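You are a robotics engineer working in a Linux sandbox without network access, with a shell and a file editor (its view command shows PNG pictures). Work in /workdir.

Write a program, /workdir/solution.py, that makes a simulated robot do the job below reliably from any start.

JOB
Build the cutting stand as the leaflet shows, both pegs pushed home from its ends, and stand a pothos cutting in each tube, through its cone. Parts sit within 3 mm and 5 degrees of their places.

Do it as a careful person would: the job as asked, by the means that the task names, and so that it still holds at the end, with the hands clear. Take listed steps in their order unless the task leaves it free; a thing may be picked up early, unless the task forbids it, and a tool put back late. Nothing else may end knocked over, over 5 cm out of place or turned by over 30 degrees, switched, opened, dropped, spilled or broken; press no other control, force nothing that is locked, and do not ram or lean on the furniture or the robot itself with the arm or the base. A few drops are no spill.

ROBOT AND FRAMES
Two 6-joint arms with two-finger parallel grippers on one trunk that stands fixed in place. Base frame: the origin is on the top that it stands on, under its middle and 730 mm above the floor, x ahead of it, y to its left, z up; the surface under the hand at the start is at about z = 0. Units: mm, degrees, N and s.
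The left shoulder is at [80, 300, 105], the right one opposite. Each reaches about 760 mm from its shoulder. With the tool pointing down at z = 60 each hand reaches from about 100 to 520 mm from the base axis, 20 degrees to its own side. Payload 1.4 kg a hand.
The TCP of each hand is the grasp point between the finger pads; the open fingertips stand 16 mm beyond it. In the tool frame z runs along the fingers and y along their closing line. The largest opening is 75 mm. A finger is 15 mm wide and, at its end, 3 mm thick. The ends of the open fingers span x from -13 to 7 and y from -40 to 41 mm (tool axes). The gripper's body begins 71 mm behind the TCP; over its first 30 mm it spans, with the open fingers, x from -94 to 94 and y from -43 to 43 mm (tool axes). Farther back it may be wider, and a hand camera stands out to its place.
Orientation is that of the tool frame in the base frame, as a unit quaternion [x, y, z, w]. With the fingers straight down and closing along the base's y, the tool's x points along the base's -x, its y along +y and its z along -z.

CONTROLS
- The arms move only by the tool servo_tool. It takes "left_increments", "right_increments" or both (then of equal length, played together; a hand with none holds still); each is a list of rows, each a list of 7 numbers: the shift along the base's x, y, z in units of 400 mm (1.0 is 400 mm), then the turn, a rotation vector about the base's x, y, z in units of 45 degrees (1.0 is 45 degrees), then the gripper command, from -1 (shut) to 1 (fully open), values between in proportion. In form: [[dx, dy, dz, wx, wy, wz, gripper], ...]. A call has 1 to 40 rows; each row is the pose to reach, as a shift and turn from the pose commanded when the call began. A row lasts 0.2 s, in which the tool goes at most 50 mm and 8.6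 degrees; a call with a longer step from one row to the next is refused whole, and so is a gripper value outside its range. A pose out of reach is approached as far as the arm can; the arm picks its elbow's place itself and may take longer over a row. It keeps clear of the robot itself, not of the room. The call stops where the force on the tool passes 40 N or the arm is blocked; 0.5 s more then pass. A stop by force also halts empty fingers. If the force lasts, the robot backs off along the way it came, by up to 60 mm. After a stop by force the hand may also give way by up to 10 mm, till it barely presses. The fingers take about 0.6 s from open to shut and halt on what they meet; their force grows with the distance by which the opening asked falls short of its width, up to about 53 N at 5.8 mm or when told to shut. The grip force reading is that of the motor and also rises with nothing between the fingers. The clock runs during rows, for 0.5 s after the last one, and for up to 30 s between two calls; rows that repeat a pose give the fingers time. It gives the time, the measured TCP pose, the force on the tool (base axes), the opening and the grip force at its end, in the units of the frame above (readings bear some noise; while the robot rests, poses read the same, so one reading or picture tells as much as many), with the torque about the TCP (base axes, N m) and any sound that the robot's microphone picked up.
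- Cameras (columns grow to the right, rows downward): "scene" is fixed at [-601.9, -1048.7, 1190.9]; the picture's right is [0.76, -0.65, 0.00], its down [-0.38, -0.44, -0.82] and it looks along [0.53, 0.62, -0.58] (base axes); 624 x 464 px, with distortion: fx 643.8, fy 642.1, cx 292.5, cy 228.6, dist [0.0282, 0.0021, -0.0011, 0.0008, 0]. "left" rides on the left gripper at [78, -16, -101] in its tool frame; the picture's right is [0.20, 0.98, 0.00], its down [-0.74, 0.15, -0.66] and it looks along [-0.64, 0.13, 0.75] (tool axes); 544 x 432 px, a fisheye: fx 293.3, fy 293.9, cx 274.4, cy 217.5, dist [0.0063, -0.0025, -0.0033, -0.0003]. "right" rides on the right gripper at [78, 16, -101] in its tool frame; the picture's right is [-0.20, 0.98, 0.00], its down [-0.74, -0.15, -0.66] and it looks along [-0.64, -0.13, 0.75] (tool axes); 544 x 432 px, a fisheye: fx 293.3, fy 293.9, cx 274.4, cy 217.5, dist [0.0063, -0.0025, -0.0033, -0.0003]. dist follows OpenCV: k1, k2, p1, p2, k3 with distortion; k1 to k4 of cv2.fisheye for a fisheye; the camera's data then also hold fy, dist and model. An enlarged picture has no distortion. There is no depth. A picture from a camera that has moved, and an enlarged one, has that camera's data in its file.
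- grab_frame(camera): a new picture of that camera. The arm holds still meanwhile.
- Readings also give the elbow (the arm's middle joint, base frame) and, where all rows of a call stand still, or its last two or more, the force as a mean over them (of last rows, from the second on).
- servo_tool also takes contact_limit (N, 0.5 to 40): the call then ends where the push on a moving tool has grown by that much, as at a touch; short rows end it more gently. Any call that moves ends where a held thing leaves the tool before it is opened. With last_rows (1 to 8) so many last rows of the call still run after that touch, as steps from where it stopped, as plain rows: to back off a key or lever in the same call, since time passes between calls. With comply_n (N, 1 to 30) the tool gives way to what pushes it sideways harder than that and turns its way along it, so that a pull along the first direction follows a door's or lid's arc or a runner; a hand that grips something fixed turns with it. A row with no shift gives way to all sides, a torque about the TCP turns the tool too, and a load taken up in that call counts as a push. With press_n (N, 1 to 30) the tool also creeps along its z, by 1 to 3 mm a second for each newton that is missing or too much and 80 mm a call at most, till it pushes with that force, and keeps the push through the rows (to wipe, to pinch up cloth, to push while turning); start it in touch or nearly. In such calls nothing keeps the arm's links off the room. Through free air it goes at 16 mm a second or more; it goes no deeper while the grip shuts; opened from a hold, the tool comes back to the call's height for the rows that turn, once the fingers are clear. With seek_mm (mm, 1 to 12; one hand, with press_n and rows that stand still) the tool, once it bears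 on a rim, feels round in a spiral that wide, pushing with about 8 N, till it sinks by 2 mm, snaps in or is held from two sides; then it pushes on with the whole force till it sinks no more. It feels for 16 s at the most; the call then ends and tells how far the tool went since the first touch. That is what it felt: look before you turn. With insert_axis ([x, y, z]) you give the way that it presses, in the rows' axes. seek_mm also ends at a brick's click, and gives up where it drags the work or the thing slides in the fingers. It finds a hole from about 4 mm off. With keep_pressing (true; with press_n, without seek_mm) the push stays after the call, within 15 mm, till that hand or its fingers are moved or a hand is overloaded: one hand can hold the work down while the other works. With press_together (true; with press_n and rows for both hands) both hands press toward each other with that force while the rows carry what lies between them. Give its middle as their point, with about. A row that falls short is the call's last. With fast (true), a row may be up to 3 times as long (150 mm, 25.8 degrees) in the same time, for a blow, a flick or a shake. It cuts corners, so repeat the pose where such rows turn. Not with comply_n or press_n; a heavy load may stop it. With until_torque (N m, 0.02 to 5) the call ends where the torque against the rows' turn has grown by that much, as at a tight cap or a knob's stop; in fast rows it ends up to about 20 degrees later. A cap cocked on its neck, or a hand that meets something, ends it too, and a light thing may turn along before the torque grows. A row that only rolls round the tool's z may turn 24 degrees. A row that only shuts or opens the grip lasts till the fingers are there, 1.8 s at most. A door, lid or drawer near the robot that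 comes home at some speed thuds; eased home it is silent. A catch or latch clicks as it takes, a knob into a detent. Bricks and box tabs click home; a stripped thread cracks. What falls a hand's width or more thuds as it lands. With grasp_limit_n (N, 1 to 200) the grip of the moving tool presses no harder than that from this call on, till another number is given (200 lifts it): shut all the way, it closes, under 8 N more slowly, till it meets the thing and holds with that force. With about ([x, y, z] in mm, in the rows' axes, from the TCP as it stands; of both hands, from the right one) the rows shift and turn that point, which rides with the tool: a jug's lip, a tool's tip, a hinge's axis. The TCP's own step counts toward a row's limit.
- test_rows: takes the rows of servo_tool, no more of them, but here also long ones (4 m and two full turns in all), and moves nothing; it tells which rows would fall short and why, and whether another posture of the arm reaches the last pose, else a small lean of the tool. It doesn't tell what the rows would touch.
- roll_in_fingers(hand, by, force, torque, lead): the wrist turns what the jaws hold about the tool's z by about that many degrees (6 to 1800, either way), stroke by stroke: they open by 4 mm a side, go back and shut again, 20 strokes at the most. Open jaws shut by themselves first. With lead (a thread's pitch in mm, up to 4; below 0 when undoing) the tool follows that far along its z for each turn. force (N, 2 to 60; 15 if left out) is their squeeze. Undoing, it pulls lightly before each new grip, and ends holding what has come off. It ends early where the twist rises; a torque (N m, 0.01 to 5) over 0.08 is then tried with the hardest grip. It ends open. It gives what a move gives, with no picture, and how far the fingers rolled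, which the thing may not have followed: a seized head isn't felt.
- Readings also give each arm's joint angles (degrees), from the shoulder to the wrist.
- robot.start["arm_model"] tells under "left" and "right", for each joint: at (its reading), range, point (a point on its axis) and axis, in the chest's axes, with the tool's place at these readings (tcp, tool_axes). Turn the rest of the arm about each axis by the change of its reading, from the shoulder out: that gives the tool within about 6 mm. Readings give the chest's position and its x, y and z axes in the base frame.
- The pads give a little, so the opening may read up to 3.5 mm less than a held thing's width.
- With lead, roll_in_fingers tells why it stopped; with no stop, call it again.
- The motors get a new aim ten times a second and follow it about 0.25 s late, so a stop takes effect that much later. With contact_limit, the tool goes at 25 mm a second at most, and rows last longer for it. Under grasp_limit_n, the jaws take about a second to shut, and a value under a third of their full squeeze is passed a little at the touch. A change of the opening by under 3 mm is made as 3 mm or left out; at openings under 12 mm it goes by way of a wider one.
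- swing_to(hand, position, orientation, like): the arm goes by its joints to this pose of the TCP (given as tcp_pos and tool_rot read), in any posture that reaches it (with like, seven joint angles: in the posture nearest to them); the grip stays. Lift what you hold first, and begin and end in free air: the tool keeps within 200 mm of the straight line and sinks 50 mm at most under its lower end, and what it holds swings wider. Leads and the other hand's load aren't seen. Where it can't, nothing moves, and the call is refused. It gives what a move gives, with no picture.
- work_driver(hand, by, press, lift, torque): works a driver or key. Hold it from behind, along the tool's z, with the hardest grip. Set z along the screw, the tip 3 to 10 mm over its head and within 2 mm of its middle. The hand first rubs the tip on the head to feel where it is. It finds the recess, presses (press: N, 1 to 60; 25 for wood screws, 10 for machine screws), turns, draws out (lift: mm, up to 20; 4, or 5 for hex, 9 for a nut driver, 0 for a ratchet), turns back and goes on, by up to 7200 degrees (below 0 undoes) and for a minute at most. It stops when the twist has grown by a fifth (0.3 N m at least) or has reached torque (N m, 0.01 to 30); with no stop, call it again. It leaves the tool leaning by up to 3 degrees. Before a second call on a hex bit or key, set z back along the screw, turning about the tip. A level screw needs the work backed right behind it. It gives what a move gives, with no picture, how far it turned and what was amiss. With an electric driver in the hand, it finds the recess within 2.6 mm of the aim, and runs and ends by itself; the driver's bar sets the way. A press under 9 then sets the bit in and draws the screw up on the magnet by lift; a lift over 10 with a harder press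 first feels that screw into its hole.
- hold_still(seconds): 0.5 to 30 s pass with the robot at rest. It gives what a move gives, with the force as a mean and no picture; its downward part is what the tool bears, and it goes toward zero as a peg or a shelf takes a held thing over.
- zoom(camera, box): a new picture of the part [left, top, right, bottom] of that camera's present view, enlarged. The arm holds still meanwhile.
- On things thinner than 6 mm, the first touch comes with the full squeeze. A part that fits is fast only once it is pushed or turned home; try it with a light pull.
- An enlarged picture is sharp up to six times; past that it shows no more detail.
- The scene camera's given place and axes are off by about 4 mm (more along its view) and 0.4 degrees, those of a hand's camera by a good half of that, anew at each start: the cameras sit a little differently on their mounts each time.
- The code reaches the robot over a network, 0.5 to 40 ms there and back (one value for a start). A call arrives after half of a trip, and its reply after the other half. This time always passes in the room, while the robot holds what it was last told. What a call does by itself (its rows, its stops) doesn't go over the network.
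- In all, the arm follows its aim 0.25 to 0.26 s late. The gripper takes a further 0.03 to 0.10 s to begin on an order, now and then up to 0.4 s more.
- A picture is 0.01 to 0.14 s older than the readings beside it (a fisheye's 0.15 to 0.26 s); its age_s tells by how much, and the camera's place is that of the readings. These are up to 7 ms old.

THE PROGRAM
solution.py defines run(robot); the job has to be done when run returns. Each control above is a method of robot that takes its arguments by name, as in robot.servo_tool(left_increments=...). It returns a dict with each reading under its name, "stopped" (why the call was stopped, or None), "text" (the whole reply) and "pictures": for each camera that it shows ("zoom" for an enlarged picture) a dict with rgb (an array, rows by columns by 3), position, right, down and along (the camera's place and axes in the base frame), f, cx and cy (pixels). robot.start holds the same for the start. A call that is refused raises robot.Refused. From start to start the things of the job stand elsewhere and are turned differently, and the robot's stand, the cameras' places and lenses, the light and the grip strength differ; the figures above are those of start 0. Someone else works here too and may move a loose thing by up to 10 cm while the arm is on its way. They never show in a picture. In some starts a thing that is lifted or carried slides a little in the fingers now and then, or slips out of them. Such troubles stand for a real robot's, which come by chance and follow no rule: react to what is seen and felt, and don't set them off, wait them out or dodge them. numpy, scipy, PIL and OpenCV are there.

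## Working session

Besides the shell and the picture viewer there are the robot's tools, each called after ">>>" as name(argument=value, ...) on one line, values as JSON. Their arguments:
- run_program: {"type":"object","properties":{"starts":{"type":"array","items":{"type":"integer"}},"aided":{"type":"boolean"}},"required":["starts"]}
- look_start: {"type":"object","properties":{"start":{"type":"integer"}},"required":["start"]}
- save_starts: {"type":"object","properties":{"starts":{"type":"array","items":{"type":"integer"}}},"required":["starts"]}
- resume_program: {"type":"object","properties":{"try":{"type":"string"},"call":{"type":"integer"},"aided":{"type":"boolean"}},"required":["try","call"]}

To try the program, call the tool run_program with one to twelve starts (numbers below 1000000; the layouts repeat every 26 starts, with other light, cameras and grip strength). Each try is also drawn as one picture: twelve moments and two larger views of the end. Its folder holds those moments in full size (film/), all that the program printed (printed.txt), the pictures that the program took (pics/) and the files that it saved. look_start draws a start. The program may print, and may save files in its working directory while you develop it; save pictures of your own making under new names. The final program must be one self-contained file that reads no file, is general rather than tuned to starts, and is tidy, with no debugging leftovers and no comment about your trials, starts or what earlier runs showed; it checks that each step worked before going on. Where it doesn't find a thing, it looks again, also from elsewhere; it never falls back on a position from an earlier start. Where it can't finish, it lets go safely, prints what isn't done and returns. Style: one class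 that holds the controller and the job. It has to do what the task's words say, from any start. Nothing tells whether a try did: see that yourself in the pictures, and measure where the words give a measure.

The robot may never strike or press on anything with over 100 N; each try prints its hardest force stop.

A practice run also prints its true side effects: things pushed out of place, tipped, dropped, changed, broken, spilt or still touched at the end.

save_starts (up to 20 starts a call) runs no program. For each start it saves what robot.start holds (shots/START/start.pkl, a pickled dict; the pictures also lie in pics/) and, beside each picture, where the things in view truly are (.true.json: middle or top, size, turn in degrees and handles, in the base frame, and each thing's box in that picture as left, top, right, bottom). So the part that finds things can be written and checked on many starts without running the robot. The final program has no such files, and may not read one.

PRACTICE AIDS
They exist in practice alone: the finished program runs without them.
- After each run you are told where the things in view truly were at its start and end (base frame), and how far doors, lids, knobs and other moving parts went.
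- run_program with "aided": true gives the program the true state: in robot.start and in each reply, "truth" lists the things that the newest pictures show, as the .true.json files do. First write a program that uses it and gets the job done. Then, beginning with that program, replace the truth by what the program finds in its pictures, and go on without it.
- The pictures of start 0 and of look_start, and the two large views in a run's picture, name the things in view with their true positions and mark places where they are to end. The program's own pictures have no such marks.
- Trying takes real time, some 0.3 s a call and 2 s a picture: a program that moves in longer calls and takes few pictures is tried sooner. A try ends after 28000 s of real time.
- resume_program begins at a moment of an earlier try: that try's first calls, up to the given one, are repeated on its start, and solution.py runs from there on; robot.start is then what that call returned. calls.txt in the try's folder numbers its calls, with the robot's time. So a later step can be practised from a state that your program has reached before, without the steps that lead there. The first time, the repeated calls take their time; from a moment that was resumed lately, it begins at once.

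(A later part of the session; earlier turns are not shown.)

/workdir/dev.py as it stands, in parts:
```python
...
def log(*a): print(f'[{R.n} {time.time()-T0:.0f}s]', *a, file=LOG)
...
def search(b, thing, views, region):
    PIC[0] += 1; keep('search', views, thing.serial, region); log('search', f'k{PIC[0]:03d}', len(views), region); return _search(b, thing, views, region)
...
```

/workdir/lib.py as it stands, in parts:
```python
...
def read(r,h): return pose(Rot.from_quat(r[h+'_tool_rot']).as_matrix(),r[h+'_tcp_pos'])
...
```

>>> run_program(starts=[219,222,226,228,232,233,210,214,229,218])

```text
start 219: the program ran to its end; ended at 2491 s after 1014 calls; force stops 0; side effects: pc cutting3 broken; picture: runs/036_start219/film.png
truly, at the start (base frame, mm): walnut base board middle [389.0, -33.0, 12.0], turned -90.0 degrees; walnut rail middle [255.0, -2.0, 8.0], turned -96.0 degrees; walnut upright middle [502.0, -293.0, 64.0], turned -85.0 degrees; locking peg middle [310.0, 448.0, 9.0], turned -24.0 degrees; walnut upright middle [507.0, -353.0, 64.0], turned -85.0 degrees; locking peg middle [293.0, -336.0, 9.0], turned 77.0 degrees; glass tube middle [200.0, 325.0, 53.0], turned -125.0 degrees; ceramic cone middle [397.0, -528.0, 15.0], turned -141.0 degrees; pothos cutting middle [599.0, 449.0, 15.0], turned 161.0 degrees; glass tube middle [361.0, 288.0, 53.0], turned -16.0 degrees; ceramic cone middle [684.0, -463.0, 15.0], turned 171.0 degrees; pothos cutting middle [629.0, 295.0, 15.0], turned 145.0 degrees; glass tube middle [223.0, 270.0, 53.0], turned 71.0 degrees; ceramic cone middle [86.0, -124.0, 15.0], turned 139.0 degrees; pothos cutting middle [531.0, 564.0, 15.0], turned -137.0 degrees; glass tube middle [295.0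, 249.0, 53.0], turned -88.0 degrees
truly, at the end (base frame, mm): walnut base board middle [388.0, -33.0, 12.0], turned -91.0 degrees; walnut rail middle [388.0, -33.0, 94.0], turned -91.0 degrees; walnut upright middle [390.0, 139.0, 66.0], turned -91.0 degrees; locking peg middle [390.0, 143.0, 110.0], turned 90.0 degrees; walnut upright middle [386.0, -205.0, 66.0], turned -91.0 degrees; locking peg middle [386.0, -210.0, 110.0], turned -90.0 degrees; brass name plate middle [353.0, -32.0, 30.0], turned -91.0 degrees; glass tube middle [389.0, 75.0, 71.0], turned 158.0 degrees; ceramic cone middle [387.0, -140.0, 126.0], turned -83.0 degrees; pothos cutting middle [386.0, 33.0, 133.0], turned 2.0 degrees; glass tube middle [389.0, 3.0, 71.0], turned -63.0 degrees; ceramic cone middle [387.0, -69.0, 126.0], turned -117.0 degrees; pothos cutting middle [406.0, -118.0, 136.0], turned -40.0 degrees; glass tube middle [388.0, -69.0, 71.0], turned 20.0 degrees; ceramic cone middle [389.0, 76.0, 126.0], turned -148.0 degrees; pothos cutting middle [416.0, 88.0, 133.0], turned -68.0 degrees
The stand is built and the cuttings stand in it.

start 222: the program ran to its end; ended at 1097 s after 492 calls; force stops 0; side effects: none; picture: runs/036_start222/film.png
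truly, at the start (base frame, mm): walnut base board middle [439.0, 46.0, 12.0], turned -87.0 degrees; walnut rail middle [293.0, 44.0, 8.0], turned -90.0 degrees; walnut upright middle [466.0, -231.0, 64.0], turned -91.0 degrees; locking peg middle [162.0, 68.0, 9.0], turned -6.0 degrees; walnut upright middle [465.0, -291.0, 64.0], turned -91.0 degrees; locking peg middle [309.0, -193.0, 9.0], turned -173.0 degrees; brass name plate middle [464.0, -366.0, 28.0], turned -91.0 degrees; glass tube middle [343.0, 286.0, 53.0], turned 157.0 degrees; ceramic cone middle [129.0, 8.0, 15.0], turned -118.0 degrees; pothos cutting middle [199.0, 437.0, 15.0], turned -154.0 degrees; glass tube middle [287.0, 344.0, 53.0], turned -60.0 degrees; ceramic cone middle [314.0, -255.0, 15.0], turned -7.0 degrees; pothos cutting middle [385.0, 556.0, 15.0], turned 124.0 degrees; glass tube middle [676.0, 487.0, 53.0], turned 25.0 degrees; ceramic cone middle [623.0, -362.0, 15.0], turned 152.0 degrees; pothos cutting middle [560.0, 306.0, 14.0], turned -59.0 degrees
truly, at the end (base frame, mm): walnut base board middle [437.0, 45.0, 12.0], turned -87.0 degrees; walnut rail middle [437.0, 46.0, 94.0], turned -87.0 degrees; walnut upright middle [428.0, 217.0, 66.0], turned -87.0 degrees; locking peg middle [428.0, 222.0, 110.0], turned 93.0 degrees; walnut upright middle [445.0, -126.0, 66.0], turned -87.0 degrees; locking peg middle [446.0, -130.0, 110.0], turned -87.0 degrees; brass name plate middle [481.0, -371.0, 38.0], turned -89.0 degrees; glass tube middle [343.0, 286.0, 53.0], turned 157.0 degrees; ceramic cone middle [129.0, 8.0, 15.0], turned -118.0 degrees; pothos cutting middle [199.0, 437.0, 15.0], turned -154.0 degrees; glass tube middle [287.0, 344.0, 53.0], turned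 -60.0 degrees; ceramic cone middle [314.0, -255.0, 15.0], turned -7.0 degrees; pothos cutting middle [385.0, 556.0, 15.0], turned 124.0 degrees; glass tube middle [676.0, 487.0, 53.0], turned 25.0 degrees; ceramic cone middle [623.0, -362.0, 15.0], turned 152.0 degrees; pothos cutting middle [350.0, 418.0, 2.0], turned 36.0 degrees
plate: the plate slipped out of the right hand
plate: no plate can be brought to its seat
plate: no plate can be brought to its seat
plate: no plate can be brought to its seat
abort: ['the plate slipped out of the right hand', 'no plate can be brought to its seat', 'no plate can be brought to its seat', 'no plate can be brought to its seat', 'no plate can be brought to its seat']

start 226: the program ran to its end; ended at 2803 s after 1144 calls; force stops 0; side effects: none; picture: runs/036_start226/film.png
truly, at the start (base frame, mm): walnut base board middle [398.0, -251.0, 12.0], turned -90.0 degrees; walnut rail middle [293.0, -242.0, 8.0], turned -89.0 degrees; walnut upright middle [541.0, -557.0, 64.0], turned -88.0 degrees; locking peg middle [292.0, 176.0, 9.0], turned -70.0 degrees; walnut upright middle [542.0, -617.0, 64.0], turned -88.0 degrees; locking peg middle [335.0, -565.0, 9.0], turned 125.0 degrees; brass name plate middle [545.0, -692.0, 28.0], turned -88.0 degrees; glass tube middle [586.0, 12.0, 53.0], turned 43.0 degrees; ceramic cone middle [105.0, -496.0, 15.0], turned 174.0 degrees; pothos cutting middle [529.0, 181.0, 15.0], turned 131.0 degrees; glass tube middle [245.0, 29.0, 53.0], turned -95.0 degrees; ceramic cone middle [172.0, -479.0, 15.0], turned 161.0 degrees; pothos cutting middle [343.0, 141.0, 15.0], turned 0.0 degrees; glass tube middle [451.0, 340.0, 53.0], turned 121.0 degrees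; ceramic cone middle [429.0, -636.0, 15.0], turned -57.0 degrees; pothos cutting middle [371.0, 21.0, 20.0], turned 42.0 degrees
truly, at the end (base frame, mm): walnut base board middle [397.0, -252.0, 12.0], turned -90.0 degrees; walnut rail middle [397.0, -251.0, 94.0], turned 90.0 degrees; walnut upright middle [397.0, -79.0, 66.0], turned -90.0 degrees; locking peg middle [396.0, -75.0, 110.0], turned 90.0 degrees; walnut upright middle [397.0, -423.0, 66.0], turned -90.0 degrees; brass name plate middle [362.0, -252.0, 30.0], turned -90.0 degrees; glass tube middle [398.0, -288.0, 71.0], turned 27.0 degrees; ceramic cone middle [396.0, -215.0, 126.0], turned -38.0 degrees; pothos cutting middle [536.0, 186.0, 20.0], turned 175.0 degrees; glass tube middle [397.0, -215.0, 71.0], turned -142.0 degrees; ceramic cone middle [396.0, -142.0, 126.0], turned -80.0 degrees; pothos cutting middle [406.0, -115.0, 136.0], turned -21.0 degrees; glass tube middle [397.0, -143.0, 71.0], turned 59.0 degrees; pothos cutting middle [370.0, -347.0, 134.0], turned 68.0 degrees; glass tube middle [397.0, -359.0, 71.0], turned 99.0 degrees; ceramic cone middle [397.0, -288.0, 126.0], turned 101.0 degrees
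cone: the cone is not where it was
cutting: the fingers missed the cutting
cutting: the fingers missed the cutting
cutting: no cutting can be brought to its seat
cutting: no cutting can be brought to its seat
cutting: no cutting can be brought to its seat
abort: ['the cone is not where it was', 'the fingers missed the cutting', 'the fingers missed the cutting', 'no cutting can be brought to its seat', 'no cutting can be brought to its seat', 'no cutting can be brought to its seat', 'no cutting can be brought to its seat']

start 228: the program ran to its end; ended at 2477 s after 1035 calls; force stops 0; side effects: none; picture: runs/036_start228/film.png
truly, at the start (base frame, mm): walnut base board middle [413.0, -150.0, 12.0], turned -90.0 degrees; walnut rail middle [197.0, -154.0, 8.0], turned -81.0 degrees; walnut upright middle [445.0, -446.0, 64.0], turned -84.0 degrees; locking peg middle [307.0, 207.0, 9.0], turned 116.0 degrees; walnut upright middle [451.0, -506.0, 64.0], turned -84.0 degrees; locking peg middle [329.0, -186.0, 9.0], turned -116.0 degrees; brass name plate middle [458.0, -581.0, 28.0], turned -84.0 degrees; glass tube middle [412.0, 261.0, 53.0], turned -1.0 degrees; ceramic cone middle [569.0, -578.0, 15.0], turned -111.0 degrees; pothos cutting middle [334.0, 330.0, 20.0], turned -85.0 degrees; glass tube middle [451.0, 344.0, 53.0], turned 107.0 degrees; ceramic cone middle [275.0, -457.0, 15.0], turned -139.0 degrees; pothos cutting middle [649.0, 275.0, 15.0], turned 92.0 degrees; glass tube middle [408.0, 164.0, 53.0], turned -175.0 degrees; ceramic cone middle [89.0, -470.0, 15.0], turned -5.0 degrees; pothos cutting middle [305.0, 50.0, 20.0], turned 105.0 degrees
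truly, at the end (base frame, mm): walnut base board middle [413.0, -149.0, 12.0], turned -90.0 degrees; walnut rail middle [412.0, -148.0, 94.0], turned 90.0 degrees; walnut upright middle [412.0, 24.0, 66.0], turned -90.0 degrees; locking peg middle [413.0, 28.0, 110.0], turned 90.0 degrees; walnut upright middle [412.0, -320.0, 66.0], turned -90.0 degrees; locking peg middle [412.0, -324.0, 110.0], turned -90.0 degrees; brass name plate middle [378.0, -148.0, 30.0], turned -90.0 degrees; glass tube middle [412.0, -112.0, 71.0], turned -33.0 degrees; ceramic cone middle [412.0, -256.0, 126.0], turned -83.0 degrees; pothos cutting middle [388.0, -22.0, 133.0], turned 54.0 degrees; glass tube middle [412.0, -40.0, 71.0], turned 60.0 degrees; ceramic cone middle [412.0, -111.0, 126.0], turned -65.0 degrees; pothos cutting middle [425.0, -156.0, 133.0], turned -27.0 degrees; glass tube middle [412.0, -184.0, 71.0], turned 153.0 degrees; ceramic cone middle [411.0, -183.0, 126.0], turned 33.0 degrees; pothos cutting middle [387.0, -239.0, 132.0], turned 56.0 degrees
The stand is built and the cuttings stand in it.

start 232: the program ran to its end; ended at 3198 s after 1302 calls; force stops 0; side effects: pc cutting0 broken; picture: runs/036_start232/film.png
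truly, at the start (base frame, mm): walnut base board middle [390.0, 129.0, 12.0], turned -91.0 degrees; walnut rail middle [275.0, 188.0, 8.0], turned -93.0 degrees; walnut upright middle [491.0, -156.0, 64.0], turned -88.0 degrees; locking peg middle [325.0, 473.0, 9.0], turned -13.0 degrees; walnut upright middle [493.0, -216.0, 64.0], turned -88.0 degrees; locking peg middle [154.0, 15.0, 9.0], turned -17.0 degrees; brass name plate middle [496.0, -290.0, 28.0], turned -88.0 degrees; glass tube middle [351.0, 418.0, 53.0], turned 131.0 degrees; ceramic cone middle [580.0, -98.0, 15.0], turned -126.0 degrees; pothos cutting middle [152.0, 468.0, 15.0], turned -55.0 degrees; glass tube middle [570.0, 447.0, 53.0], turned -131.0 degrees; ceramic cone middle [257.0, -143.0, 15.0], turned 159.0 degrees; pothos cutting middle [435.0, 432.0, 20.0], turned -2.0 degrees; glass tube middle [535.0, 658.0, 53.0], turned 1.0 degrees; ceramic cone middle [286.0, -353.0, 15.0], turned -97.0 degrees; pothos cutting middle [303.0, 657.0, 15.0], turned 146.0 degrees
truly, at the end (base frame, mm): walnut base board middle [389.0, 129.0, 12.0], turned -91.0 degrees; walnut rail middle [390.0, 129.0, 94.0], turned 89.0 degrees; walnut upright middle [393.0, 301.0, 66.0], turned -91.0 degrees; locking peg middle [393.0, 306.0, 110.0], turned 89.0 degrees; walnut upright middle [386.0, -43.0, 66.0], turned -91.0 degrees; locking peg middle [386.0, -48.0, 110.0], turned -92.0 degrees; brass name plate middle [354.0, 130.0, 30.0], turned -91.0 degrees; glass tube middle [388.0, 93.0, 71.0], turned 71.0 degrees; ceramic cone middle [392.0, 238.0, 126.0], turned -80.0 degrees; pothos cutting middle [372.0, 139.0, 130.0], turned 145.0 degrees; glass tube middle [389.0, 166.0, 71.0], turned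 -156.0 degrees; ceramic cone middle [389.0, 165.0, 126.0], turned -156.0 degrees; pothos cutting middle [366.0, 44.0, 132.0], turned 42.0 degrees; glass tube middle [391.0, 238.0, 71.0], turned -55.0 degrees; ceramic cone middle [387.0, 22.0, 126.0], turned -36.0 degrees; pothos cutting middle [407.0, 116.0, 133.0], turned -39.0 degrees
peg: the peg is not where it was
cone: the cone is not where it was
cutting: the fingers missed the cutting
cutting: the fingers missed the cutting
cutting: the cutting slipped out of the left hand
The stand is built and the cuttings stand in it.

start 233: the program ran to its end; ended at 2453 s after 1003 calls; force stops 0; side effects: none; picture: runs/036_start233/film.png
truly, at the start (base frame, mm): walnut base board middle [438.0, -5.0, 12.0], turned -84.0 degrees; walnut rail middle [302.0, 27.0, 8.0], turned -84.0 degrees; walnut upright middle [498.0, -259.0, 64.0], turned -90.0 degrees; locking peg middle [168.0, 75.0, 9.0], turned -11.0 degrees; walnut upright middle [498.0, -319.0, 64.0], turned -90.0 degrees; locking peg middle [267.0, -256.0, 9.0], turned 112.0 degrees; brass name plate middle [498.0, -394.0, 28.0], turned -90.0 degrees; glass tube middle [434.0, 395.0, 53.0], turned -6.0 degrees; ceramic cone middle [402.0, -524.0, 15.0], turned -152.0 degrees; pothos cutting middle [452.0, 547.0, 20.0], turned 33.0 degrees; glass tube middle [147.0, 264.0, 53.0], turned -56.0 degrees; ceramic cone middle [612.0, -364.0, 15.0], turned 36.0 degrees; pothos cutting middle [342.0, 300.0, 15.0], turned 153.0 degrees; glass tube middle [179.0, 328.0, 53.0], turned 152.0 degrees; ceramic cone middle [322.0, -214.0, 15.0], turned -179.0 degrees; pothos cutting middle [319.0, 460.0, 15.0], turned -115.0 degrees
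truly, at the end (base frame, mm): walnut base board middle [437.0, -6.0, 12.0], turned -84.0 degrees; walnut rail middle [437.0, -6.0, 94.0], turned -84.0 degrees; walnut upright middle [420.0, 165.0, 66.0], turned -84.0 degrees; locking peg middle [419.0, 170.0, 110.0], turned 96.0 degrees; brass name plate middle [403.0, -9.0, 30.0], turned -84.0 degrees; glass tube middle [433.0, 30.0, 71.0], turned -55.0 degrees; ceramic cone middle [449.0, -113.0, 126.0], turned -100.0 degrees; pothos cutting middle [418.0, 131.0, 133.0], turned 19.0 degrees; glass tube middle [449.0, -114.0, 71.0], turned 176.0 degrees; ceramic cone middle [433.0, 30.0, 126.0], turned 74.0 degrees; pothos cutting middle [471.0, -94.0, 135.0], turned -50.0 degrees; glass tube middle [440.0, -43.0, 71.0], turned 39.0 degrees; ceramic cone middle [427.0, 102.0, 126.0], turned -142.0 degrees; pothos cutting middle [407.0, 44.0, 133.0], turned 61.0 degrees; glass tube middle [427.0, 101.0, 71.0], turned 149.0 degrees; ceramic cone middle [439.0, -43.0, 126.0], turned 159.0 degrees
cutting: the fingers missed the cutting
cutting: the fingers missed the cutting
cutting: no cutting can be brought to its seat
cutting: no cutting can be brought to its seat
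cutting: no cutting can be brought to its seat
abort: ['the fingers missed the cutting', 'the fingers missed the cutting', 'no cutting can be brought to its seat', 'no cutting can be brought to its seat', 'no cutting can be brought to its seat', 'no cutting can be brought to its seat']

start 210: the program ran to its end; ended at 2551 s after 1060 calls; force stops 0; side effects: none; picture: runs/036_start210/film.png
truly, at the start (base frame, mm): walnut base board middle [382.0, -69.0, 12.0], turned -90.0 degrees; walnut rail middle [265.0, -60.0, 8.0], turned -88.0 degrees; walnut upright middle [511.0, -326.0, 64.0], turned -90.0 degrees; locking peg middle [422.0, 408.0, 9.0], turned -97.0 degrees; walnut upright middle [511.0, -386.0, 64.0], turned -90.0 degrees; locking peg middle [224.0, -429.0, 9.0], turned -36.0 degrees; brass name plate middle [512.0, -461.0, 28.0], turned -90.0 degrees; glass tube middle [459.0, 534.0, 53.0], turned 52.0 degrees; ceramic cone middle [495.0, -248.0, 15.0], turned -63.0 degrees; pothos cutting middle [600.0, 338.0, 27.0], turned 24.0 degrees; glass tube middle [490.0, -25.0, 53.0], turned -75.0 degrees; ceramic cone middle [434.0, -450.0, 15.0], turned -68.0 degrees; pothos cutting middle [624.0, 342.0, 20.0], turned -49.0 degrees; glass tube middle [208.0, 177.0, 53.0], turned -63.0 degrees; ceramic cone middle [433.0, -348.0, 15.0], turned -131.0 degrees; pothos cutting middle [240.0, 328.0, 15.0], turned 142.0 degrees
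truly, at the end (base frame, mm): walnut base board middle [380.0, -69.0, 12.0], turned -90.0 degrees; walnut rail middle [380.0, -69.0, 94.0], turned -90.0 degrees; walnut upright middle [381.0, 104.0, 66.0], turned -90.0 degrees; locking peg middle [381.0, 107.0, 110.0], turned 90.0 degrees; walnut upright middle [379.0, -241.0, 66.0], turned -90.0 degrees; locking peg middle [379.0, -247.0, 110.0], turned -89.0 degrees; brass name plate middle [345.0, -68.0, 30.0], turned -90.0 degrees; glass tube middle [380.0, 40.0, 71.0], turned -25.0 degrees; ceramic cone middle [380.0, 40.0, 126.0], turned -92.0 degrees; pothos cutting middle [349.0, -36.0, 133.0], turned 94.0 degrees; glass tube middle [380.0, -105.0, 71.0], turned -76.0 degrees; ceramic cone middle [380.0, -176.0, 126.0], turned -39.0 degrees; pothos cutting middle [390.0, 68.0, 133.0], turned -19.0 degrees; glass tube middle [380.0, -33.0, 71.0], turned -93.0 degrees; ceramic cone middle [380.0, -105.0, 126.0], turned -103.0 degrees; pothos cutting middle [405.0, -159.0, 133.0], turned -56.0 degrees
cutting: the fingers missed the cutting
The stand is built and the cuttings stand in it.

start 214: the program ran to its end; ended at 2879 s after 1195 calls; force stops 0; side effects: none; picture: runs/036_start214/film.png
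truly, at the start (base frame, mm): walnut base board middle [413.0, 250.0, 12.0], turned -90.0 degrees; walnut rail middle [308.0, 319.0, 8.0], turned 85.0 degrees; walnut upright middle [506.0, -11.0, 64.0], turned -83.0 degrees; locking peg middle [495.0, 259.0, 9.0], turned -61.0 degrees; walnut upright middle [513.0, -70.0, 64.0], turned -83.0 degrees; locking peg middle [406.0, -270.0, 9.0], turned 65.0 degrees; brass name plate middle [523.0, -145.0, 28.0], turned -83.0 degrees; glass tube middle [500.0, 773.0, 53.0], turned -94.0 degrees; ceramic cone middle [165.0, 84.0, 15.0], turned 140.0 degrees; pothos cutting middle [155.0, 688.0, 15.0], turned -65.0 degrees; glass tube middle [702.0, 634.0, 53.0], turned 170.0 degrees; ceramic cone middle [305.0, -227.0, 15.0], turned -180.0 degrees; pothos cutting middle [145.0, 566.0, 15.0], turned -33.0 degrees; glass tube middle [617.0, 573.0, 53.0], turned -15.0 degrees; ceramic cone middle [686.0, -31.0, 15.0], turned 115.0 degrees; pothos cutting middle [316.0, 663.0, 15.0], turned -56.0 degrees
truly, at the end (base frame, mm): walnut base board middle [412.0, 251.0, 12.0], turned -90.0 degrees; walnut rail middle [412.0, 251.0, 94.0], turned -90.0 degrees; walnut upright middle [412.0, 423.0, 66.0], turned -90.0 degrees; locking peg middle [412.0, 427.0, 110.0], turned 91.0 degrees; walnut upright middle [412.0, 79.0, 66.0], turned -90.0 degrees; locking peg middle [412.0, 75.0, 110.0], turned -91.0 degrees; brass name plate middle [377.0, 250.0, 30.0], turned -90.0 degrees; glass tube middle [412.0, 359.0, 71.0], turned -125.0 degrees; ceramic cone middle [412.0, 358.0, 126.0], turned -146.0 degrees; pothos cutting middle [414.0, 387.0, 135.0], turned -4.0 degrees; glass tube middle [412.0, 214.0, 71.0], turned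 123.0 degrees; ceramic cone middle [412.0, 141.0, 126.0], turned -151.0 degrees; pothos cutting middle [393.0, 165.0, 133.0], turned 38.0 degrees; glass tube middle [412.0, 142.0, 71.0], turned -75.0 degrees; ceramic cone middle [411.0, 286.0, 126.0], turned 180.0 degrees; pothos cutting middle [440.0, 217.0, 136.0], turned -87.0 degrees
cutting: the fingers missed the cutting
The stand is built and the cuttings stand in it.

start 229: the program ran to its end; ended at 2655 s after 1131 calls; force stops 0; side effects: none; picture: runs/036_start229/film.png
truly, at the start (base frame, mm): walnut base board middle [432.0, -71.0, 12.0], turned -91.0 degrees; walnut rail middle [210.0, -23.0, 8.0], turned -82.0 degrees; walnut upright middle [555.0, -340.0, 64.0], turned -75.0 degrees; locking peg middle [321.0, 31.0, 9.0], turned 33.0 degrees; walnut upright middle [571.0, -398.0, 64.0], turned -75.0 degrees; locking peg middle [229.0, -350.0, 9.0], turned 153.0 degrees; brass name plate middle [590.0, -470.0, 28.0], turned -75.0 degrees; glass tube middle [300.0, 234.0, 53.0], turned -41.0 degrees; ceramic cone middle [316.0, -267.0, 15.0], turned 167.0 degrees; pothos cutting middle [458.0, 526.0, 15.0], turned -120.0 degrees; glass tube middle [182.0, 242.0, 53.0], turned -44.0 degrees; ceramic cone middle [355.0, -514.0, 15.0], turned -84.0 degrees; pothos cutting middle [316.0, 406.0, 19.0], turned -79.0 degrees; glass tube middle [363.0, 247.0, 53.0], turned 171.0 degrees; ceramic cone middle [414.0, -332.0, 15.0], turned -22.0 degrees; pothos cutting middle [250.0, 444.0, 20.0], turned -166.0 degrees
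truly, at the end (base frame, mm): walnut base board middle [430.0, -71.0, 12.0], turned -91.0 degrees; walnut rail middle [430.0, -70.0, 94.0], turned -91.0 degrees; walnut upright middle [434.0, 102.0, 66.0], turned -91.0 degrees; locking peg middle [434.0, 106.0, 110.0], turned 89.0 degrees; walnut upright middle [426.0, -242.0, 66.0], turned -91.0 degrees; locking peg middle [425.0, -247.0, 110.0], turned -92.0 degrees; glass tube middle [427.0, -179.0, 71.0], turned -88.0 degrees; ceramic cone middle [433.0, 37.0, 126.0], turned -164.0 degrees; pothos cutting middle [413.0, 59.0, 133.0], turned 42.0 degrees; glass tube middle [429.0, -106.0, 71.0], turned -61.0 degrees; ceramic cone middle [427.0, -178.0, 126.0], turned -41.0 degrees; pothos cutting middle [402.0, -24.0, 132.0], turned 71.0 degrees; glass tube middle [431.0, -34.0, 71.0], turned 139.0 degrees; ceramic cone middle [431.0, -33.0, 126.0], turned -53.0 degrees; pothos cutting middle [412.0, -81.0, 133.0], turned 37.0 degrees; glass tube middle [433.0, 38.0, 71.0], turned -146.0 degrees
plate: the plate is not where it was
tube: the tube is not where it was
tube: the tube is not where it was
cutting: the fingers missed the cutting
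cutting: the cutting is not where it was
cutting: no cutting can be brought to its seat
cutting: no cutting can be brought to its seat
abort: ['the plate is not where it was', 'the tube is not where it was', 'the tube is not where it was', 'the fingers missed the cutting', 'the cutting is not where it was', 'no cutting can be brought to its seat', 'no cutting can be brought to its seat', 'no cutting can be brought to its seat']

start 218: the program ran to its end; ended at 1105 s after 484 calls; force stops 0; side effects: none; picture: runs/036_start218/film.png
truly, at the start (base frame, mm): walnut base board middle [454.0, -156.0, 12.0], turned -94.0 degrees; walnut rail middle [310.0, -126.0, 8.0], turned -101.0 degrees; walnut upright middle [551.0, -428.0, 64.0], turned -58.0 degrees; locking peg middle [518.0, 385.0, 9.0], turned -126.0 degrees; walnut upright middle [583.0, -479.0, 64.0], turned -58.0 degrees; locking peg middle [467.0, -563.0, 9.0], turned 44.0 degrees; brass name plate middle [624.0, -542.0, 28.0], turned -58.0 degrees; glass tube middle [432.0, 86.0, 53.0], turned 79.0 degrees; ceramic cone middle [382.0, -493.0, 15.0], turned 58.0 degrees; pothos cutting middle [650.0, 245.0, 15.0], turned -37.0 degrees; glass tube middle [417.0, 298.0, 53.0], turned -115.0 degrees; ceramic cone middle [136.0, -171.0, 15.0], turned -66.0 degrees; pothos cutting middle [634.0, 317.0, 15.0], turned 151.0 degrees; glass tube middle [277.0, 397.0, 53.0], turned 67.0 degrees; ceramic cone middle [220.0, -492.0, 15.0], turned 91.0 degrees; pothos cutting middle [221.0, 176.0, 15.0], turned 60.0 degrees
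truly, at the end (base frame, mm): walnut base board middle [453.0, -156.0, 12.0], turned -94.0 degrees; walnut rail middle [454.0, -156.0, 94.0], turned -94.0 degrees; walnut upright middle [465.0, 16.0, 66.0], turned -94.0 degrees; locking peg middle [446.0, 68.0, 7.0], turned -153.0 degrees; walnut upright middle [442.0, -327.0, 66.0], turned -94.0 degrees; locking peg middle [441.0, -332.0, 110.0], turned -94.0 degrees; brass name plate middle [623.0, -542.0, 28.0], turned -58.0 degrees; glass tube middle [431.0, 86.0, 53.0], turned 79.0 degrees; ceramic cone middle [382.0, -493.0, 15.0], turned 58.0 degrees; pothos cutting middle [650.0, 245.0, 15.0], turned -38.0 degrees; glass tube middle [417.0, 298.0, 53.0], turned -115.0 degrees; ceramic cone middle [136.0, -171.0, 15.0], turned -66.0 degrees; pothos cutting middle [634.0, 317.0, 15.0], turned 151.0 degrees; glass tube middle [277.0, 397.0, 53.0], turned 67.0 degrees; ceramic cone middle [220.0, -492.0, 15.0], turned 91.0 degrees; pothos cutting middle [221.0, 176.0, 15.0], turned 59.0 degrees
peg: the peg is not where it was
peg: the peg is not home yet
peg: no peg can be brought to its seat
peg: no peg can be brought to its seat
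peg: no peg can be brought to its seat
abort: ['the peg is not where it was', 'the peg is not home yet', 'no peg can be brought to its seat', 'no peg can be brought to its seat', 'no peg can be brought to its seat', 'no peg can be brought to its seat']
```

```bash
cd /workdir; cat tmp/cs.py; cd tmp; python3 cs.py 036
```

```text
import re,glob,sys
from ds import *
for f in sorted(sum([glob.glob(f'/workdir/runs/{r}_*/log.txt') for r in sys.argv[1:]],[])):
    L=open(f).read().split('\n')
    I=[i for i,l in enumerate(L) if '=== take' in l]+[len(L)]
    for i,j in zip(I,I[1:]):
        if 'take cutting' not in L[i]: continue
        m=re.search(r'\[(\d+) .*tilt ([\d.]+)\) (\w+)\[(\d)\].*tcp \[(.*?)\] lean (\d+) a \[(.*?)\]',L[i])
        tcp=np.array(m[5].split(),float);a=np.array(m[7].split(),float);T=frames(shift(60,300*SIDE[m[3]]),a)[-1]
        B=L[i:j];P=[re.search(r'-> ([\d.]+) force ([\d.]+)',l).groups() for l in B if re.search(r'set_fingers \w+ 4\.[47] ',l)]
        tr=[l.split('TROUBLE')[1].split('[')[0][:34] for l in B if 'TROUBLE' in l]
        low=apply(T,hand_balls(m[3],22)[:,:3])[:,2].min()
        print(f.split('/')[3][:3]+'/'+f.split('start')[1][:3],m[1],f'tilt {float(m[2]):.0f} f{m[4]} d{norm(tcp[:2])/np.sin(np.radians(float(m[6]))):.0f} L{m[6]} cl{np.degrees(np.arcsin(abs(T[2,1]))):.0f} pitch{np.degrees(np.arccos(-T[2,2])):.0f} z{T[2,3]:.0f} n{len(P)}',P[-1] if P else '',tr[:1] or '')
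036/210 674 tilt 84 f0 d4 L90 cl1 pitch6 z18 n1 ('4.9', '4.7') 
036/210 738 tilt 84 f0 d4 L90 cl1 pitch6 z17 n1 ('4.6', '3.1') 
036/210 812 tilt 96 f1 d16 L105 cl15 pitch17 z24 n9 ('4.1', '3.8') 
036/210 868 tilt 91 f0 d13 L90 cl0 pitch1 z15 n1 ('4.9', '3.3') 
036/210 923 tilt 90 f0 d17 L60 cl0 pitch30 z17 n4 ('4.3', '0.2') [' the fingers missed the cutting ']
036/210 961 tilt 91 f0 d17 L60 cl0 pitch30 z12 n4 ('4.3', '3.3') 
036/210 1004 tilt 91 f0 d14 L90 cl0 pitch1 z18 n3 ('4.6', '3.6') 
036/214 267 tilt 90 f0 d16 L75 cl1 pitch14 z9 n1 ('4.8', '3.1') 
036/214 847 tilt 85 f0 d11 L60 cl17 pitch30 z21 n2 ('4.9', '3.2') 
036/214 921 tilt 84 f0 d6 L60 cl1 pitch23 z19 n2 ('4.0', '0.1') [' the fingers missed the cutting ']
036/214 952 tilt 91 f0 d16 L60 cl2 pitch31 z20 n1 ('4.8', '3.6') 
036/214 1004 tilt 85 f0 d5 L75 cl1 pitch10 z16 n1 ('4.6', '3.4') 
036/214 1044 tilt 79 f0 d5 L75 cl1 pitch4 z31 n3 ('4.8', '4.3') 
036/214 1100 tilt 91 f0 d13 L90 cl2 pitch2 z11 n1 ('4.4', '3.8') 
036/214 1140 tilt 91 f0 d13 L90 cl1 pitch1 z12 n2 ('4.9', '3.8') 
036/219 736 tilt 85 f0 d14 L90 cl29 pitch30 z21 n1 ('4.8', '4.4') 
036/219 804 tilt 2 f0 d7 L60 cl2 pitch57 z142 n11 ('4.4', '4.4') 
036/219 888 tilt 85 f0 d12 L60 cl30 pitch38 z21 n4 ('4.4', '3.5') 
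036/219 956 tilt 85 f0 d17 L60 cl14 pitch28 z27 n2 ('4.4', '3.5') 
036/222 198 tilt 86 f0 d5 L105 cl29 pitch34 z33 n9 ('4.6', '2.9') 
036/226 195 tilt 92 f0 d13 L90 cl1 pitch2 z12 n3 ('4.6', '5.3') 
036/226 517 tilt 85 f0 d4 L90 cl0 pitch5 z22 n3 ('4.6', '3.5') 
036/226 932 tilt 91 f0 d13 L90 cl0 pitch1 z19 n6 ('4.7', '3.5') 
036/226 1010 tilt 85 f0 d14 L90 cl59 pitch60 z18 n1 ('4.3', '0.0') [' the fingers missed the cutting ']
036/226 1053 tilt 92 f0 d13 L90 cl0 pitch2 z18 n2 ('4.7', '3.3') 
036/226 1107 tilt 85 f1 d15 L105 cl15 pitch25 z29 n2 ('4.4', '0.0') [' the fingers missed the cutting ']
036/228 209 tilt 92 f0 d15 L105 cl1 pitch13 z14 n1 ('4.5', '3.8') 
036/228 767 tilt 91 f0 d13 L90 cl0 pitch2 z16 n1 ('4.5', '4.1') 
036/228 831 tilt 85 f0 d8 L90 cl14 pitch16 z18 n2 ('4.8', '4.9') 
036/228 901 tilt 85 f0 d14 L90 cl59 pitch59 z14 n6 ('4.7', '3.9') 
036/228 977 tilt 91 f0 d17 L60 cl0 pitch31 z17 n3 ('4.5', '4.7') 
036/229 832 tilt 85 f0 d11 L90 cl30 pitch30 z22 n1 ('4.0', '0.1') [' the fingers missed the cutting ']
036/229 886 tilt 85 f0 d5 L75 cl1 pitch9 z15 n1 ('4.8', '4.4') 
036/229 951 tilt 91 f0 d13 L90 cl1 pitch1 z15 n3 ('4.7', '3.6') 
036/229 1008 tilt 88 f0 d11 L90 cl1 pitch2 z15 n0  [' the cutting is not where it was ']
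036/229 1067 tilt 125 f0 d13 L90 cl12 pitch37 z28 n7 ('4.5', '3.6') [' no cutting can be brought to its ']
036/232 191 tilt 91 f0 d14 L90 cl1 pitch1 z9 n1 ('4.5', '4.5') 
036/232 833 tilt 91 f0 d13 L90 cl1 pitch2 z10 n3 ('4.9', '3.1') 
036/232 903 tilt 84 f0 d4 L90 cl13 pitch15 z16 n12 ('4.5', '3.8') 
036/232 994 tilt 85 f1 d17 L60 cl31 pitch38 z28 n1 ('4.5', '0.1') [' the fingers missed the cutting ']
036/232 1035 tilt 79 f0 d13 L105 cl29 pitch38 z26 n9 ('4.5', '0.1') [' the fingers missed the cutting ']
036/232 1083 tilt 79 f0 d5 L105 cl43 pitch50 z17 n3 ('4.9', '3.3') 
036/232 1128 tilt 79 f0 d6 L75 cl1 pitch5 z28 n2 ('4.5', '3.1') 
036/232 1181 tilt 91 f1 d13 L90 cl1 pitch1 z16 n3 ('4.5', '3.2') 
036/232 1222 tilt 91 f0 d13 L90 cl1 pitch1 z13 n9 ('4.5', '3.4') [' the cutting slipped out of the le']
036/233 729 tilt 85 f0 d4 L90 cl1 pitch5 z17 n1 ('4.9', '4.2') 
036/233 792 tilt 83 f0 d4 L90 cl14 pitch16 z19 n2 ('4.5', '0.0') [' the fingers missed the cutting ']
036/233 837 tilt 84 f0 d7 L60 cl29 pitch37 z20 n4 ('3.8', '0.1') [' the fingers missed the cutting ']
036/233 888 tilt 91 f0 d14 L90 cl1 pitch1 z13 n1 ('4.5', '3.8') 
036/233 942 tilt 92 f0 d17 L60 cl0 pitch31 z16 n2 ('4.9', '4.0') [' no cutting can be brought to its ']
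```

```bash
cd /workdir && cat > tmp/ps.py <<'E'
import re,glob,sys
for f in sorted(sum([glob.glob(f'/workdir/runs/{r}*/log.txt') for r in sys.argv[1:]],[])):
    L=open(f).read().split('\n')
    I=[i for i,l in enumerate(L) if '=== take' in l]+[len(L)]
    for i,j in zip(I,I[1:]):
        if 'take cutting' not in L[i]: continue
        B=L[i:j];P=[re.search(r'-> ([\d.]+) force ([\d.]+)',l).groups() for l in B if re.search(r'set_fingers \w+ 4\.[47] ',l)]
        tr=[l.split('TROUBLE')[1].split('[')[0][:24] for l in B if 'TROUBLE' in l]
        m=re.search(r'\[(\d+) .*take (\w+).*tilt ([\d.]+)\)',L[i])
        print(f.split('start')[1][:3],m[1],m[2][7:],'t'+m[3][:2],' '.join(f'{a}/{b}' for a,b in P),tr[:1] or '')
E
python3 tmp/ps.py 036
```

```text
210 674 21 t84 4.9/4.7 
210 738 22 t84 4.6/3.1 
210 812 20 t90 4.9/1.0 4.3/2.5 5.5/0.1 4.6/1.3 5.2/0.1 4.6/1.5 5.2/0.0 4.9/0.2 4.1/3.8 
210 868 20 t91 4.9/3.3 
210 923 23 t90 5.2/0.1 4.6/0.1 5.2/0.0 4.3/0.2 [' the fingers missed the ']
210 961 23 t90 4.9/1.5 4.3/2.8 4.9/0.9 4.3/3.3 
210 1004 23 t90 4.9/2.8 5.5/0.0 4.6/3.6 
214 267 23 t89 4.8/3.1 
214 847 21 t85 4.6/2.8 4.9/3.2 
214 921 22 t84 5.5/0.1 4.0/0.1 [' the fingers missed the ']
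214 952 22 t90 4.8/3.6 
214 1004 20 t85 4.6/3.4 
214 1044 20 t79 4.8/2.7 5.1/2.2 4.8/4.3 
214 1100 23 t90 4.4/3.8 
214 1140 23 t91 5.1/2.5 4.9/3.8 
219 736 20 t84 4.8/4.4 
219 804 23 t1. 4.4/1.0 5.5/0.0 5.2/0.1 4.8/1.4 4.8/0.2 5.2/0.0 4.4/1.3 4.4/2.7 4.8/0.1 4.8/0.4 4.4/4.4 
219 888 22 t85 4.8/2.8 4.8/2.5 5.2/1.6 4.4/3.5 
219 956 21 t85 5.2/0.2 4.4/3.5 
222 198 23 t79 5.7/0.2 4.9/0.2 4.9/2.6 5.3/0.1 4.9/0.2 4.6/2.4 5.3/0.0 4.9/1.0 4.6/2.9 
226 195 23 t90 5.1/2.1 5.0/2.3 4.6/5.3 
226 517 20 t84 5.0/2.8 5.0/1.1 4.6/3.5 
226 932 23 t91 5.7/0.6 5.5/0.1 5.2/1.0 4.8/2.7 5.1/0.4 4.7/3.5 
226 1010 21 t84 4.3/0.0 [' the fingers missed the ']
226 1053 20 t91 5.1/2.0 4.7/3.3 
226 1107 22 t85 5.2/0.0 4.4/0.0 [' the fingers missed the ']
228 209 22 t90 4.5/3.8 
228 767 22 t90 4.5/4.1 
228 831 23 t84 4.9/1.1 4.8/4.9 
228 901 20 t84 4.5/1.6 5.2/0.6 4.8/2.6 5.2/0.6 4.9/1.4 4.7/3.9 
228 977 21 t91 4.5/1.6 4.5/1.5 4.5/4.7 
229 832 21 t85 4.0/0.1 [' the fingers missed the ']
229 886 19 t84 4.8/4.4 
229 951 20 t90 5.6/0.1 5.1/1.6 4.7/3.6 
229 1008 22 t87  [' the cutting is not wher']
229 1067 22 t12 5.3/0.0 5.0/2.3 5.4/0.1 5.0/0.8 4.7/2.4 5.0/0.5 4.5/3.6 [' no cutting can be broug']
232 191 22 t90 4.5/4.5 
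232 833 22 t91 5.2/2.4 4.5/3.0 4.9/3.1 
232 903 20 t84 4.9/0.6 5.6/0.5 5.2/0.4 4.5/2.1 4.9/1.2 5.6/0.1 4.5/1.7 4.9/1.4 5.2/0.1 4.9/0.5 4.9/0.4 4.5/3.8 
232 994 21 t84 4.5/0.1 [' the fingers missed the ']
232 1035 23 t79 5.2/0.0 4.9/0.4 4.2/2.9 4.5/2.1 4.5/1.8 5.2/0.1 4.5/1.2 5.2/0.1 4.5/0.1 [' the fingers missed the ']
232 1083 23 t79 5.6/0.4 5.2/0.5 4.9/3.3 
232 1128 23 t79 4.5/2.8 4.5/3.1 
232 1181 21 t90 5.6/0.0 4.9/1.2 4.5/3.2 
232 1222 21 t90 5.6/0.1 5.6/0.0 5.2/1.1 4.9/2.9 5.6/0.1 5.6/0.0 5.6/0.1 5.2/1.3 4.5/3.4 [' the cutting slipped out']
233 729 21 t84 4.9/4.2 
233 792 20 t82 5.2/0.1 4.5/0.0 [' the fingers missed the ']
233 837 22 t84 5.2/0.1 4.9/0.6 5.6/0.1 3.8/0.1 [' the fingers missed the ']
233 888 23 t91 4.5/3.8 
233 942 22 t91 5.2/2.1 4.9/4.0 [' no cutting can be broug']
```

```bash
cd /workdir && cat runs/036_start219/printed.txt | head; ls runs/036_start219 | head -8; head -5 runs/036_start219/calls.txt; grep -n "REPLY" runs/036_start219/log.txt runs/036_start232/log.txt | cut -c1-400
```

```text
The stand is built and the cuttings stand in it.
calls.txt
film
film.png
k003.pkl
k006.pkl
k009.pkl
k012.pkl
k015.pkl
1 3.6 s servo_tool
2 7.3 s servo_tool
3 11.3 s servo_tool
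4 15.0 s servo_tool
5 15.0 s zoom
runs/036_start219/log.txt:532:[900 2290s] REPLY servo_tool tcp [604.0, 486.6, 25.9] [172.1, -598.7, 396.2] {'grasp_limit_n': 200} stopped in row 4 (left hand): the held thing left the tool; the commanded pose is now the measured one ['stopped in row 4 (left hand): the held thing left the tool; the commanded pose is now the measured one']
runs/036_start232/log.txt:514:[849 2133s] REPLY servo_tool tcp [266.7, 554.4, 19.9] [155.1, -580.8, 376.4] {} stopped in row 2 (left hand): the held thing left the tool; the commanded pose is now the measured one ['stopped in row 2 (left hand): the held thing left the tool; the commanded pose is now the measured one']
runs/036_start232/log.txt:565:[936 2326s] REPLY servo_tool tcp [323.3, 700.1, 25.6] [158.0, -587.3, 371.2] {'grasp_limit_n': 200} stopped in row 3 (left hand): the held thing left the tool; the commanded pose is now the measured one ['stopped in row 3 (left hand): the held thing left the tool; the commanded pose is now the measured one']
runs/036_start232/log.txt:644:[1100 2756s] REPLY servo_tool tcp [666.8, 538.7, 40.2] [157.6, -581.5, 370.4] {'grasp_limit_n': 200} stopped in row 4 (left hand): the held thing left the tool; the commanded pose is now the measured one ['stopped in row 4 (left hand): the held thing left the tool; the commanded pose is now the measured one']
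runs/036_start232/log.txt:723:[1240 3097s] REPLY servo_tool tcp [250.2, 549.4, 20.4] [156.1, -582.9, 378.7] {'grasp_limit_n': 200} stopped in row 4 (left hand): the held thing left the tool; the commanded pose is now the measured one ['stopped in row 4 (left hand): the held thing left the tool; the commanded pose is now the measured one']
runs/036_start232/log.txt:754:[1284 3370s] REPLY servo_tool tcp [384.3, 152.3, 254.5] [157.5, -583.9, 376.9] {} stopped in row 4 (left hand): the held thing left the tool; the commanded pose is now the measured one ['stopped in row 4 (left hand): the held thing left the tool; the commanded pose is now the measured one']
```

```bash
cd /workdir && python3 tmp/ps.py 032 034 035 | awk '{ if (NF>=11 || $1==158) print }' | cut -c1-230; grep -E "^\[[0-9]+ [0-9]+s\] [0-9]+ cutting" runs/036_start232/log.txt runs/036_start219/log.txt runs/032_start158/log.txt; grep -c "left the tool" runs/03[2-6]*/log.txt | tr '\n' ' '
```

```text
158 741 21 t85 4.8/4.6 
158 808 20 t84 4.5/3.1 
158 886 22 t90 5.3/0.0 4.5/0.1 3.9/0.1 5.0/0.1 3.9/0.0 3.9/0.0 3.9/0.1 3.9/0.1 
158 951 23 t90 5.0/7.2 
158 1008 22 t90 5.6/2.3 5.0/0.2 5.3/0.1 4.8/1.2 4.8/0.8 5.6/0.1 5.3/0.0 4.8/0.1 4.2/3.7 
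158 1060 22 t91 4.8/2.9 5.3/0.1 4.8/1.3 5.3/0.0 4.8/0.7 5.0/0.2 4.2/3.3 
162 1467 20 t84 4.8/0.5 4.8/0.0 5.5/0.1 5.2/0.1 5.2/0.1 4.4/0.1 5.2/0.1 4.1/0.0 [' the fingers missed the ']
162 1627 21 t85 4.4/2.1 4.8/1.6 4.4/2.2 5.2/0.1 5.2/0.1 5.2/1.5 4.8/4.3 
162 1688 20 t91 4.8/0.7 4.8/3.0 5.5/0.0 4.4/1.6 4.8/1.5 4.8/1.6 5.2/2.0 4.4/4.2 
162 1754 19 t84 5.2/0.3 4.1/0.3 4.4/0.0 4.8/0.0 4.1/0.7 4.1/0.6 4.1/0.3 4.1/0.1 [' the fingers missed the ']
169 1005 21 t90 4.6/5.1 [' the right arm finds no ']
171 937 22 t85 4.6/3.6 [' a cutting is not where ']
179 845 21 t85 5.0/0.7 4.8/2.8 5.0/0.2 5.5/0.0 5.0/0.0 4.0/0.0 4.0/0.0 4.0/0.0 3.8/0.0 3.5/0.0 3.8/0.0 5.2/0.0 [' the fingers missed the ']
179 1009 23 t83 5.8/0.1 4.5/0.1 5.5/0.0 5.2/0.0 4.5/0.1 5.0/0.1 4.0/0.1 4.2/0.0 [' the fingers missed the ']
179 1097 20 t84 5.0/1.2 4.8/2.4 4.5/2.9 4.8/2.7 4.8/2.0 5.0/0.8 4.8/4.8 
183 741 22 t83 4.8/3.0 3.8/0.0 [' the fingers missed the ']
183 785 23 t78 5.6/0.0 4.8/1.5 5.5/0.0 4.6/2.3 4.6/2.2 4.8/1.6 4.9/1.2 4.3/3.2 [' the left arm finds no f']
186 203 23 t79 4.9/2.5 4.7/1.9 4.7/2.0 4.7/1.6 4.7/2.1 4.9/2.1 5.0/1.1 4.7/3.1 
189 945 23 t79 4.7/2.5 4.7/2.7 4.7/5.0 [' the cutting slipped out']
191 902 20 t84 4.8/1.4 5.0/0.7 4.5/2.6 5.3/0.6 4.8/1.4 5.3/0.1 4.8/2.2 4.8/2.2 4.8/0.6 3.4/14.8 
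191 1059 22 t78 5.0/1.2 4.8/4.0 [' the cutting slipped out']
191 1174 23 t79 5.0/0.9 4.5/2.6 5.0/0.8 5.3/0.2 4.5/1.6 4.8/1.4 5.6/0.0 4.5/1.7 4.5/1.2 5.0/0.1 4.5/1.1 5.0/0.0 4.2/0.0 [' the fingers missed the ']
191 1228 23 t79 4.8/2.7 5.0/0.2 4.8/2.9 5.0/0.7 4.8/2.5 5.6/0.0 5.6/0.1 5.3/0.1 4.8/1.7 5.3/0.0 4.5/3.0 
194 848 23 t84 4.0/0.1 [' the fingers missed the ']
194 958 20 t85 5.1/0.4 4.6/2.3 4.6/1.9 4.6/2.1 4.6/2.2 4.9/2.9 4.9/1.6 4.8/4.8 [' the left arm cannot rea']
194 1024 20 t78 4.9/0.0 4.2/0.1 [' the fingers missed the ']
194 1122 23 t90 4.9/0.0 4.9/0.0 4.0/0.3 [' the fingers missed the ']
runs/036_start232/log.txt:[177 449s] 20 cutting (351.8,563.1,5.2 yaw 166.7 tilt 85.7)
runs/036_start232/log.txt:[177 449s] 21 cutting (117.1,586.1,4.2 yaw -30.4 tilt 85.7)
runs/036_start232/log.txt:[177 449s] 22 cutting (408.4,555.8,3.0 yaw -2.0 tilt 90.1)
runs/036_start232/log.txt:[177 449s] 23 cutting (533.9,609.3,2.7 yaw -128.2 tilt 79.2)
runs/036_start219/log.txt:[198 496s] 20 cutting (680.9,178.1,2.7 yaw 173.3 tilt 85.2)
runs/036_start219/log.txt:[198 496s] 21 cutting (642.0,588.5,2.7 yaw -121.5 tilt 84.5)
runs/036_start219/log.txt:[198 496s] 22 cutting (680.2,353.0,2.7 yaw -175.2 tilt 84.9)
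runs/036_start219/log.txt:[198 496s] 23 cutting (457.7,243.3,5.1 yaw -95.3 tilt 2.1)
runs/032_start158/log.txt:[174 327s] 20 cutting (308.1,390.6,2.7 yaw -98.6 tilt 83.4)
runs/032_start158/log.txt:[174 327s] 21 cutting (284.5,221.3,3.3 yaw 170.6 tilt 85.8)
runs/032_start158/log.txt:[174 327s] 22 cutting (553.2,440.7,16.3 yaw 23.0 tilt 94.9)
runs/032_start158/log.txt:[174 327s] 23 cutting (690.1,424.1,3.3 yaw -50.4 tilt 90.2)
runs/032_start158/log.txt:3 runs/032_start162/log.txt:5 runs/032_start166/log.txt:2 runs/032_start169/log.txt:5 runs/032_start171/log.txt:1 runs/032_start173/log.txt:1 runs/032_start175/log.txt:3 runs/032_start177/log.txt:0 runs/032_start178/log.txt:1 runs/032_start179/log.txt:3 runs/033_start177/log.txt:0 runs/034_start177/log.txt:0 runs/035_start182/log.txt:0 runs/035_start183/log.txt:0 runs/035_start185/log.txt:0 runs/035_start186/log.txt:3 runs/035_start187/log.txt:0 runs/035_start189/log.txt:3 runs/035_start190/log.txt:0 runs/035_start191/log.txt:2 runs/035_start194/log.txt:2 runs/036_start210/log.txt:2 runs/036_start214/log.txt:4 runs/036_start218/log.txt:0 runs/036_start219/log.txt:1 runs/036_start222/log.txt:2 runs/036_start226/log.txt:1 runs/036_start228/log.txt:2 runs/036_start229/log.txt:1 runs/036_start232/log.txt:5 runs/036_start233/log.txt:2 
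```

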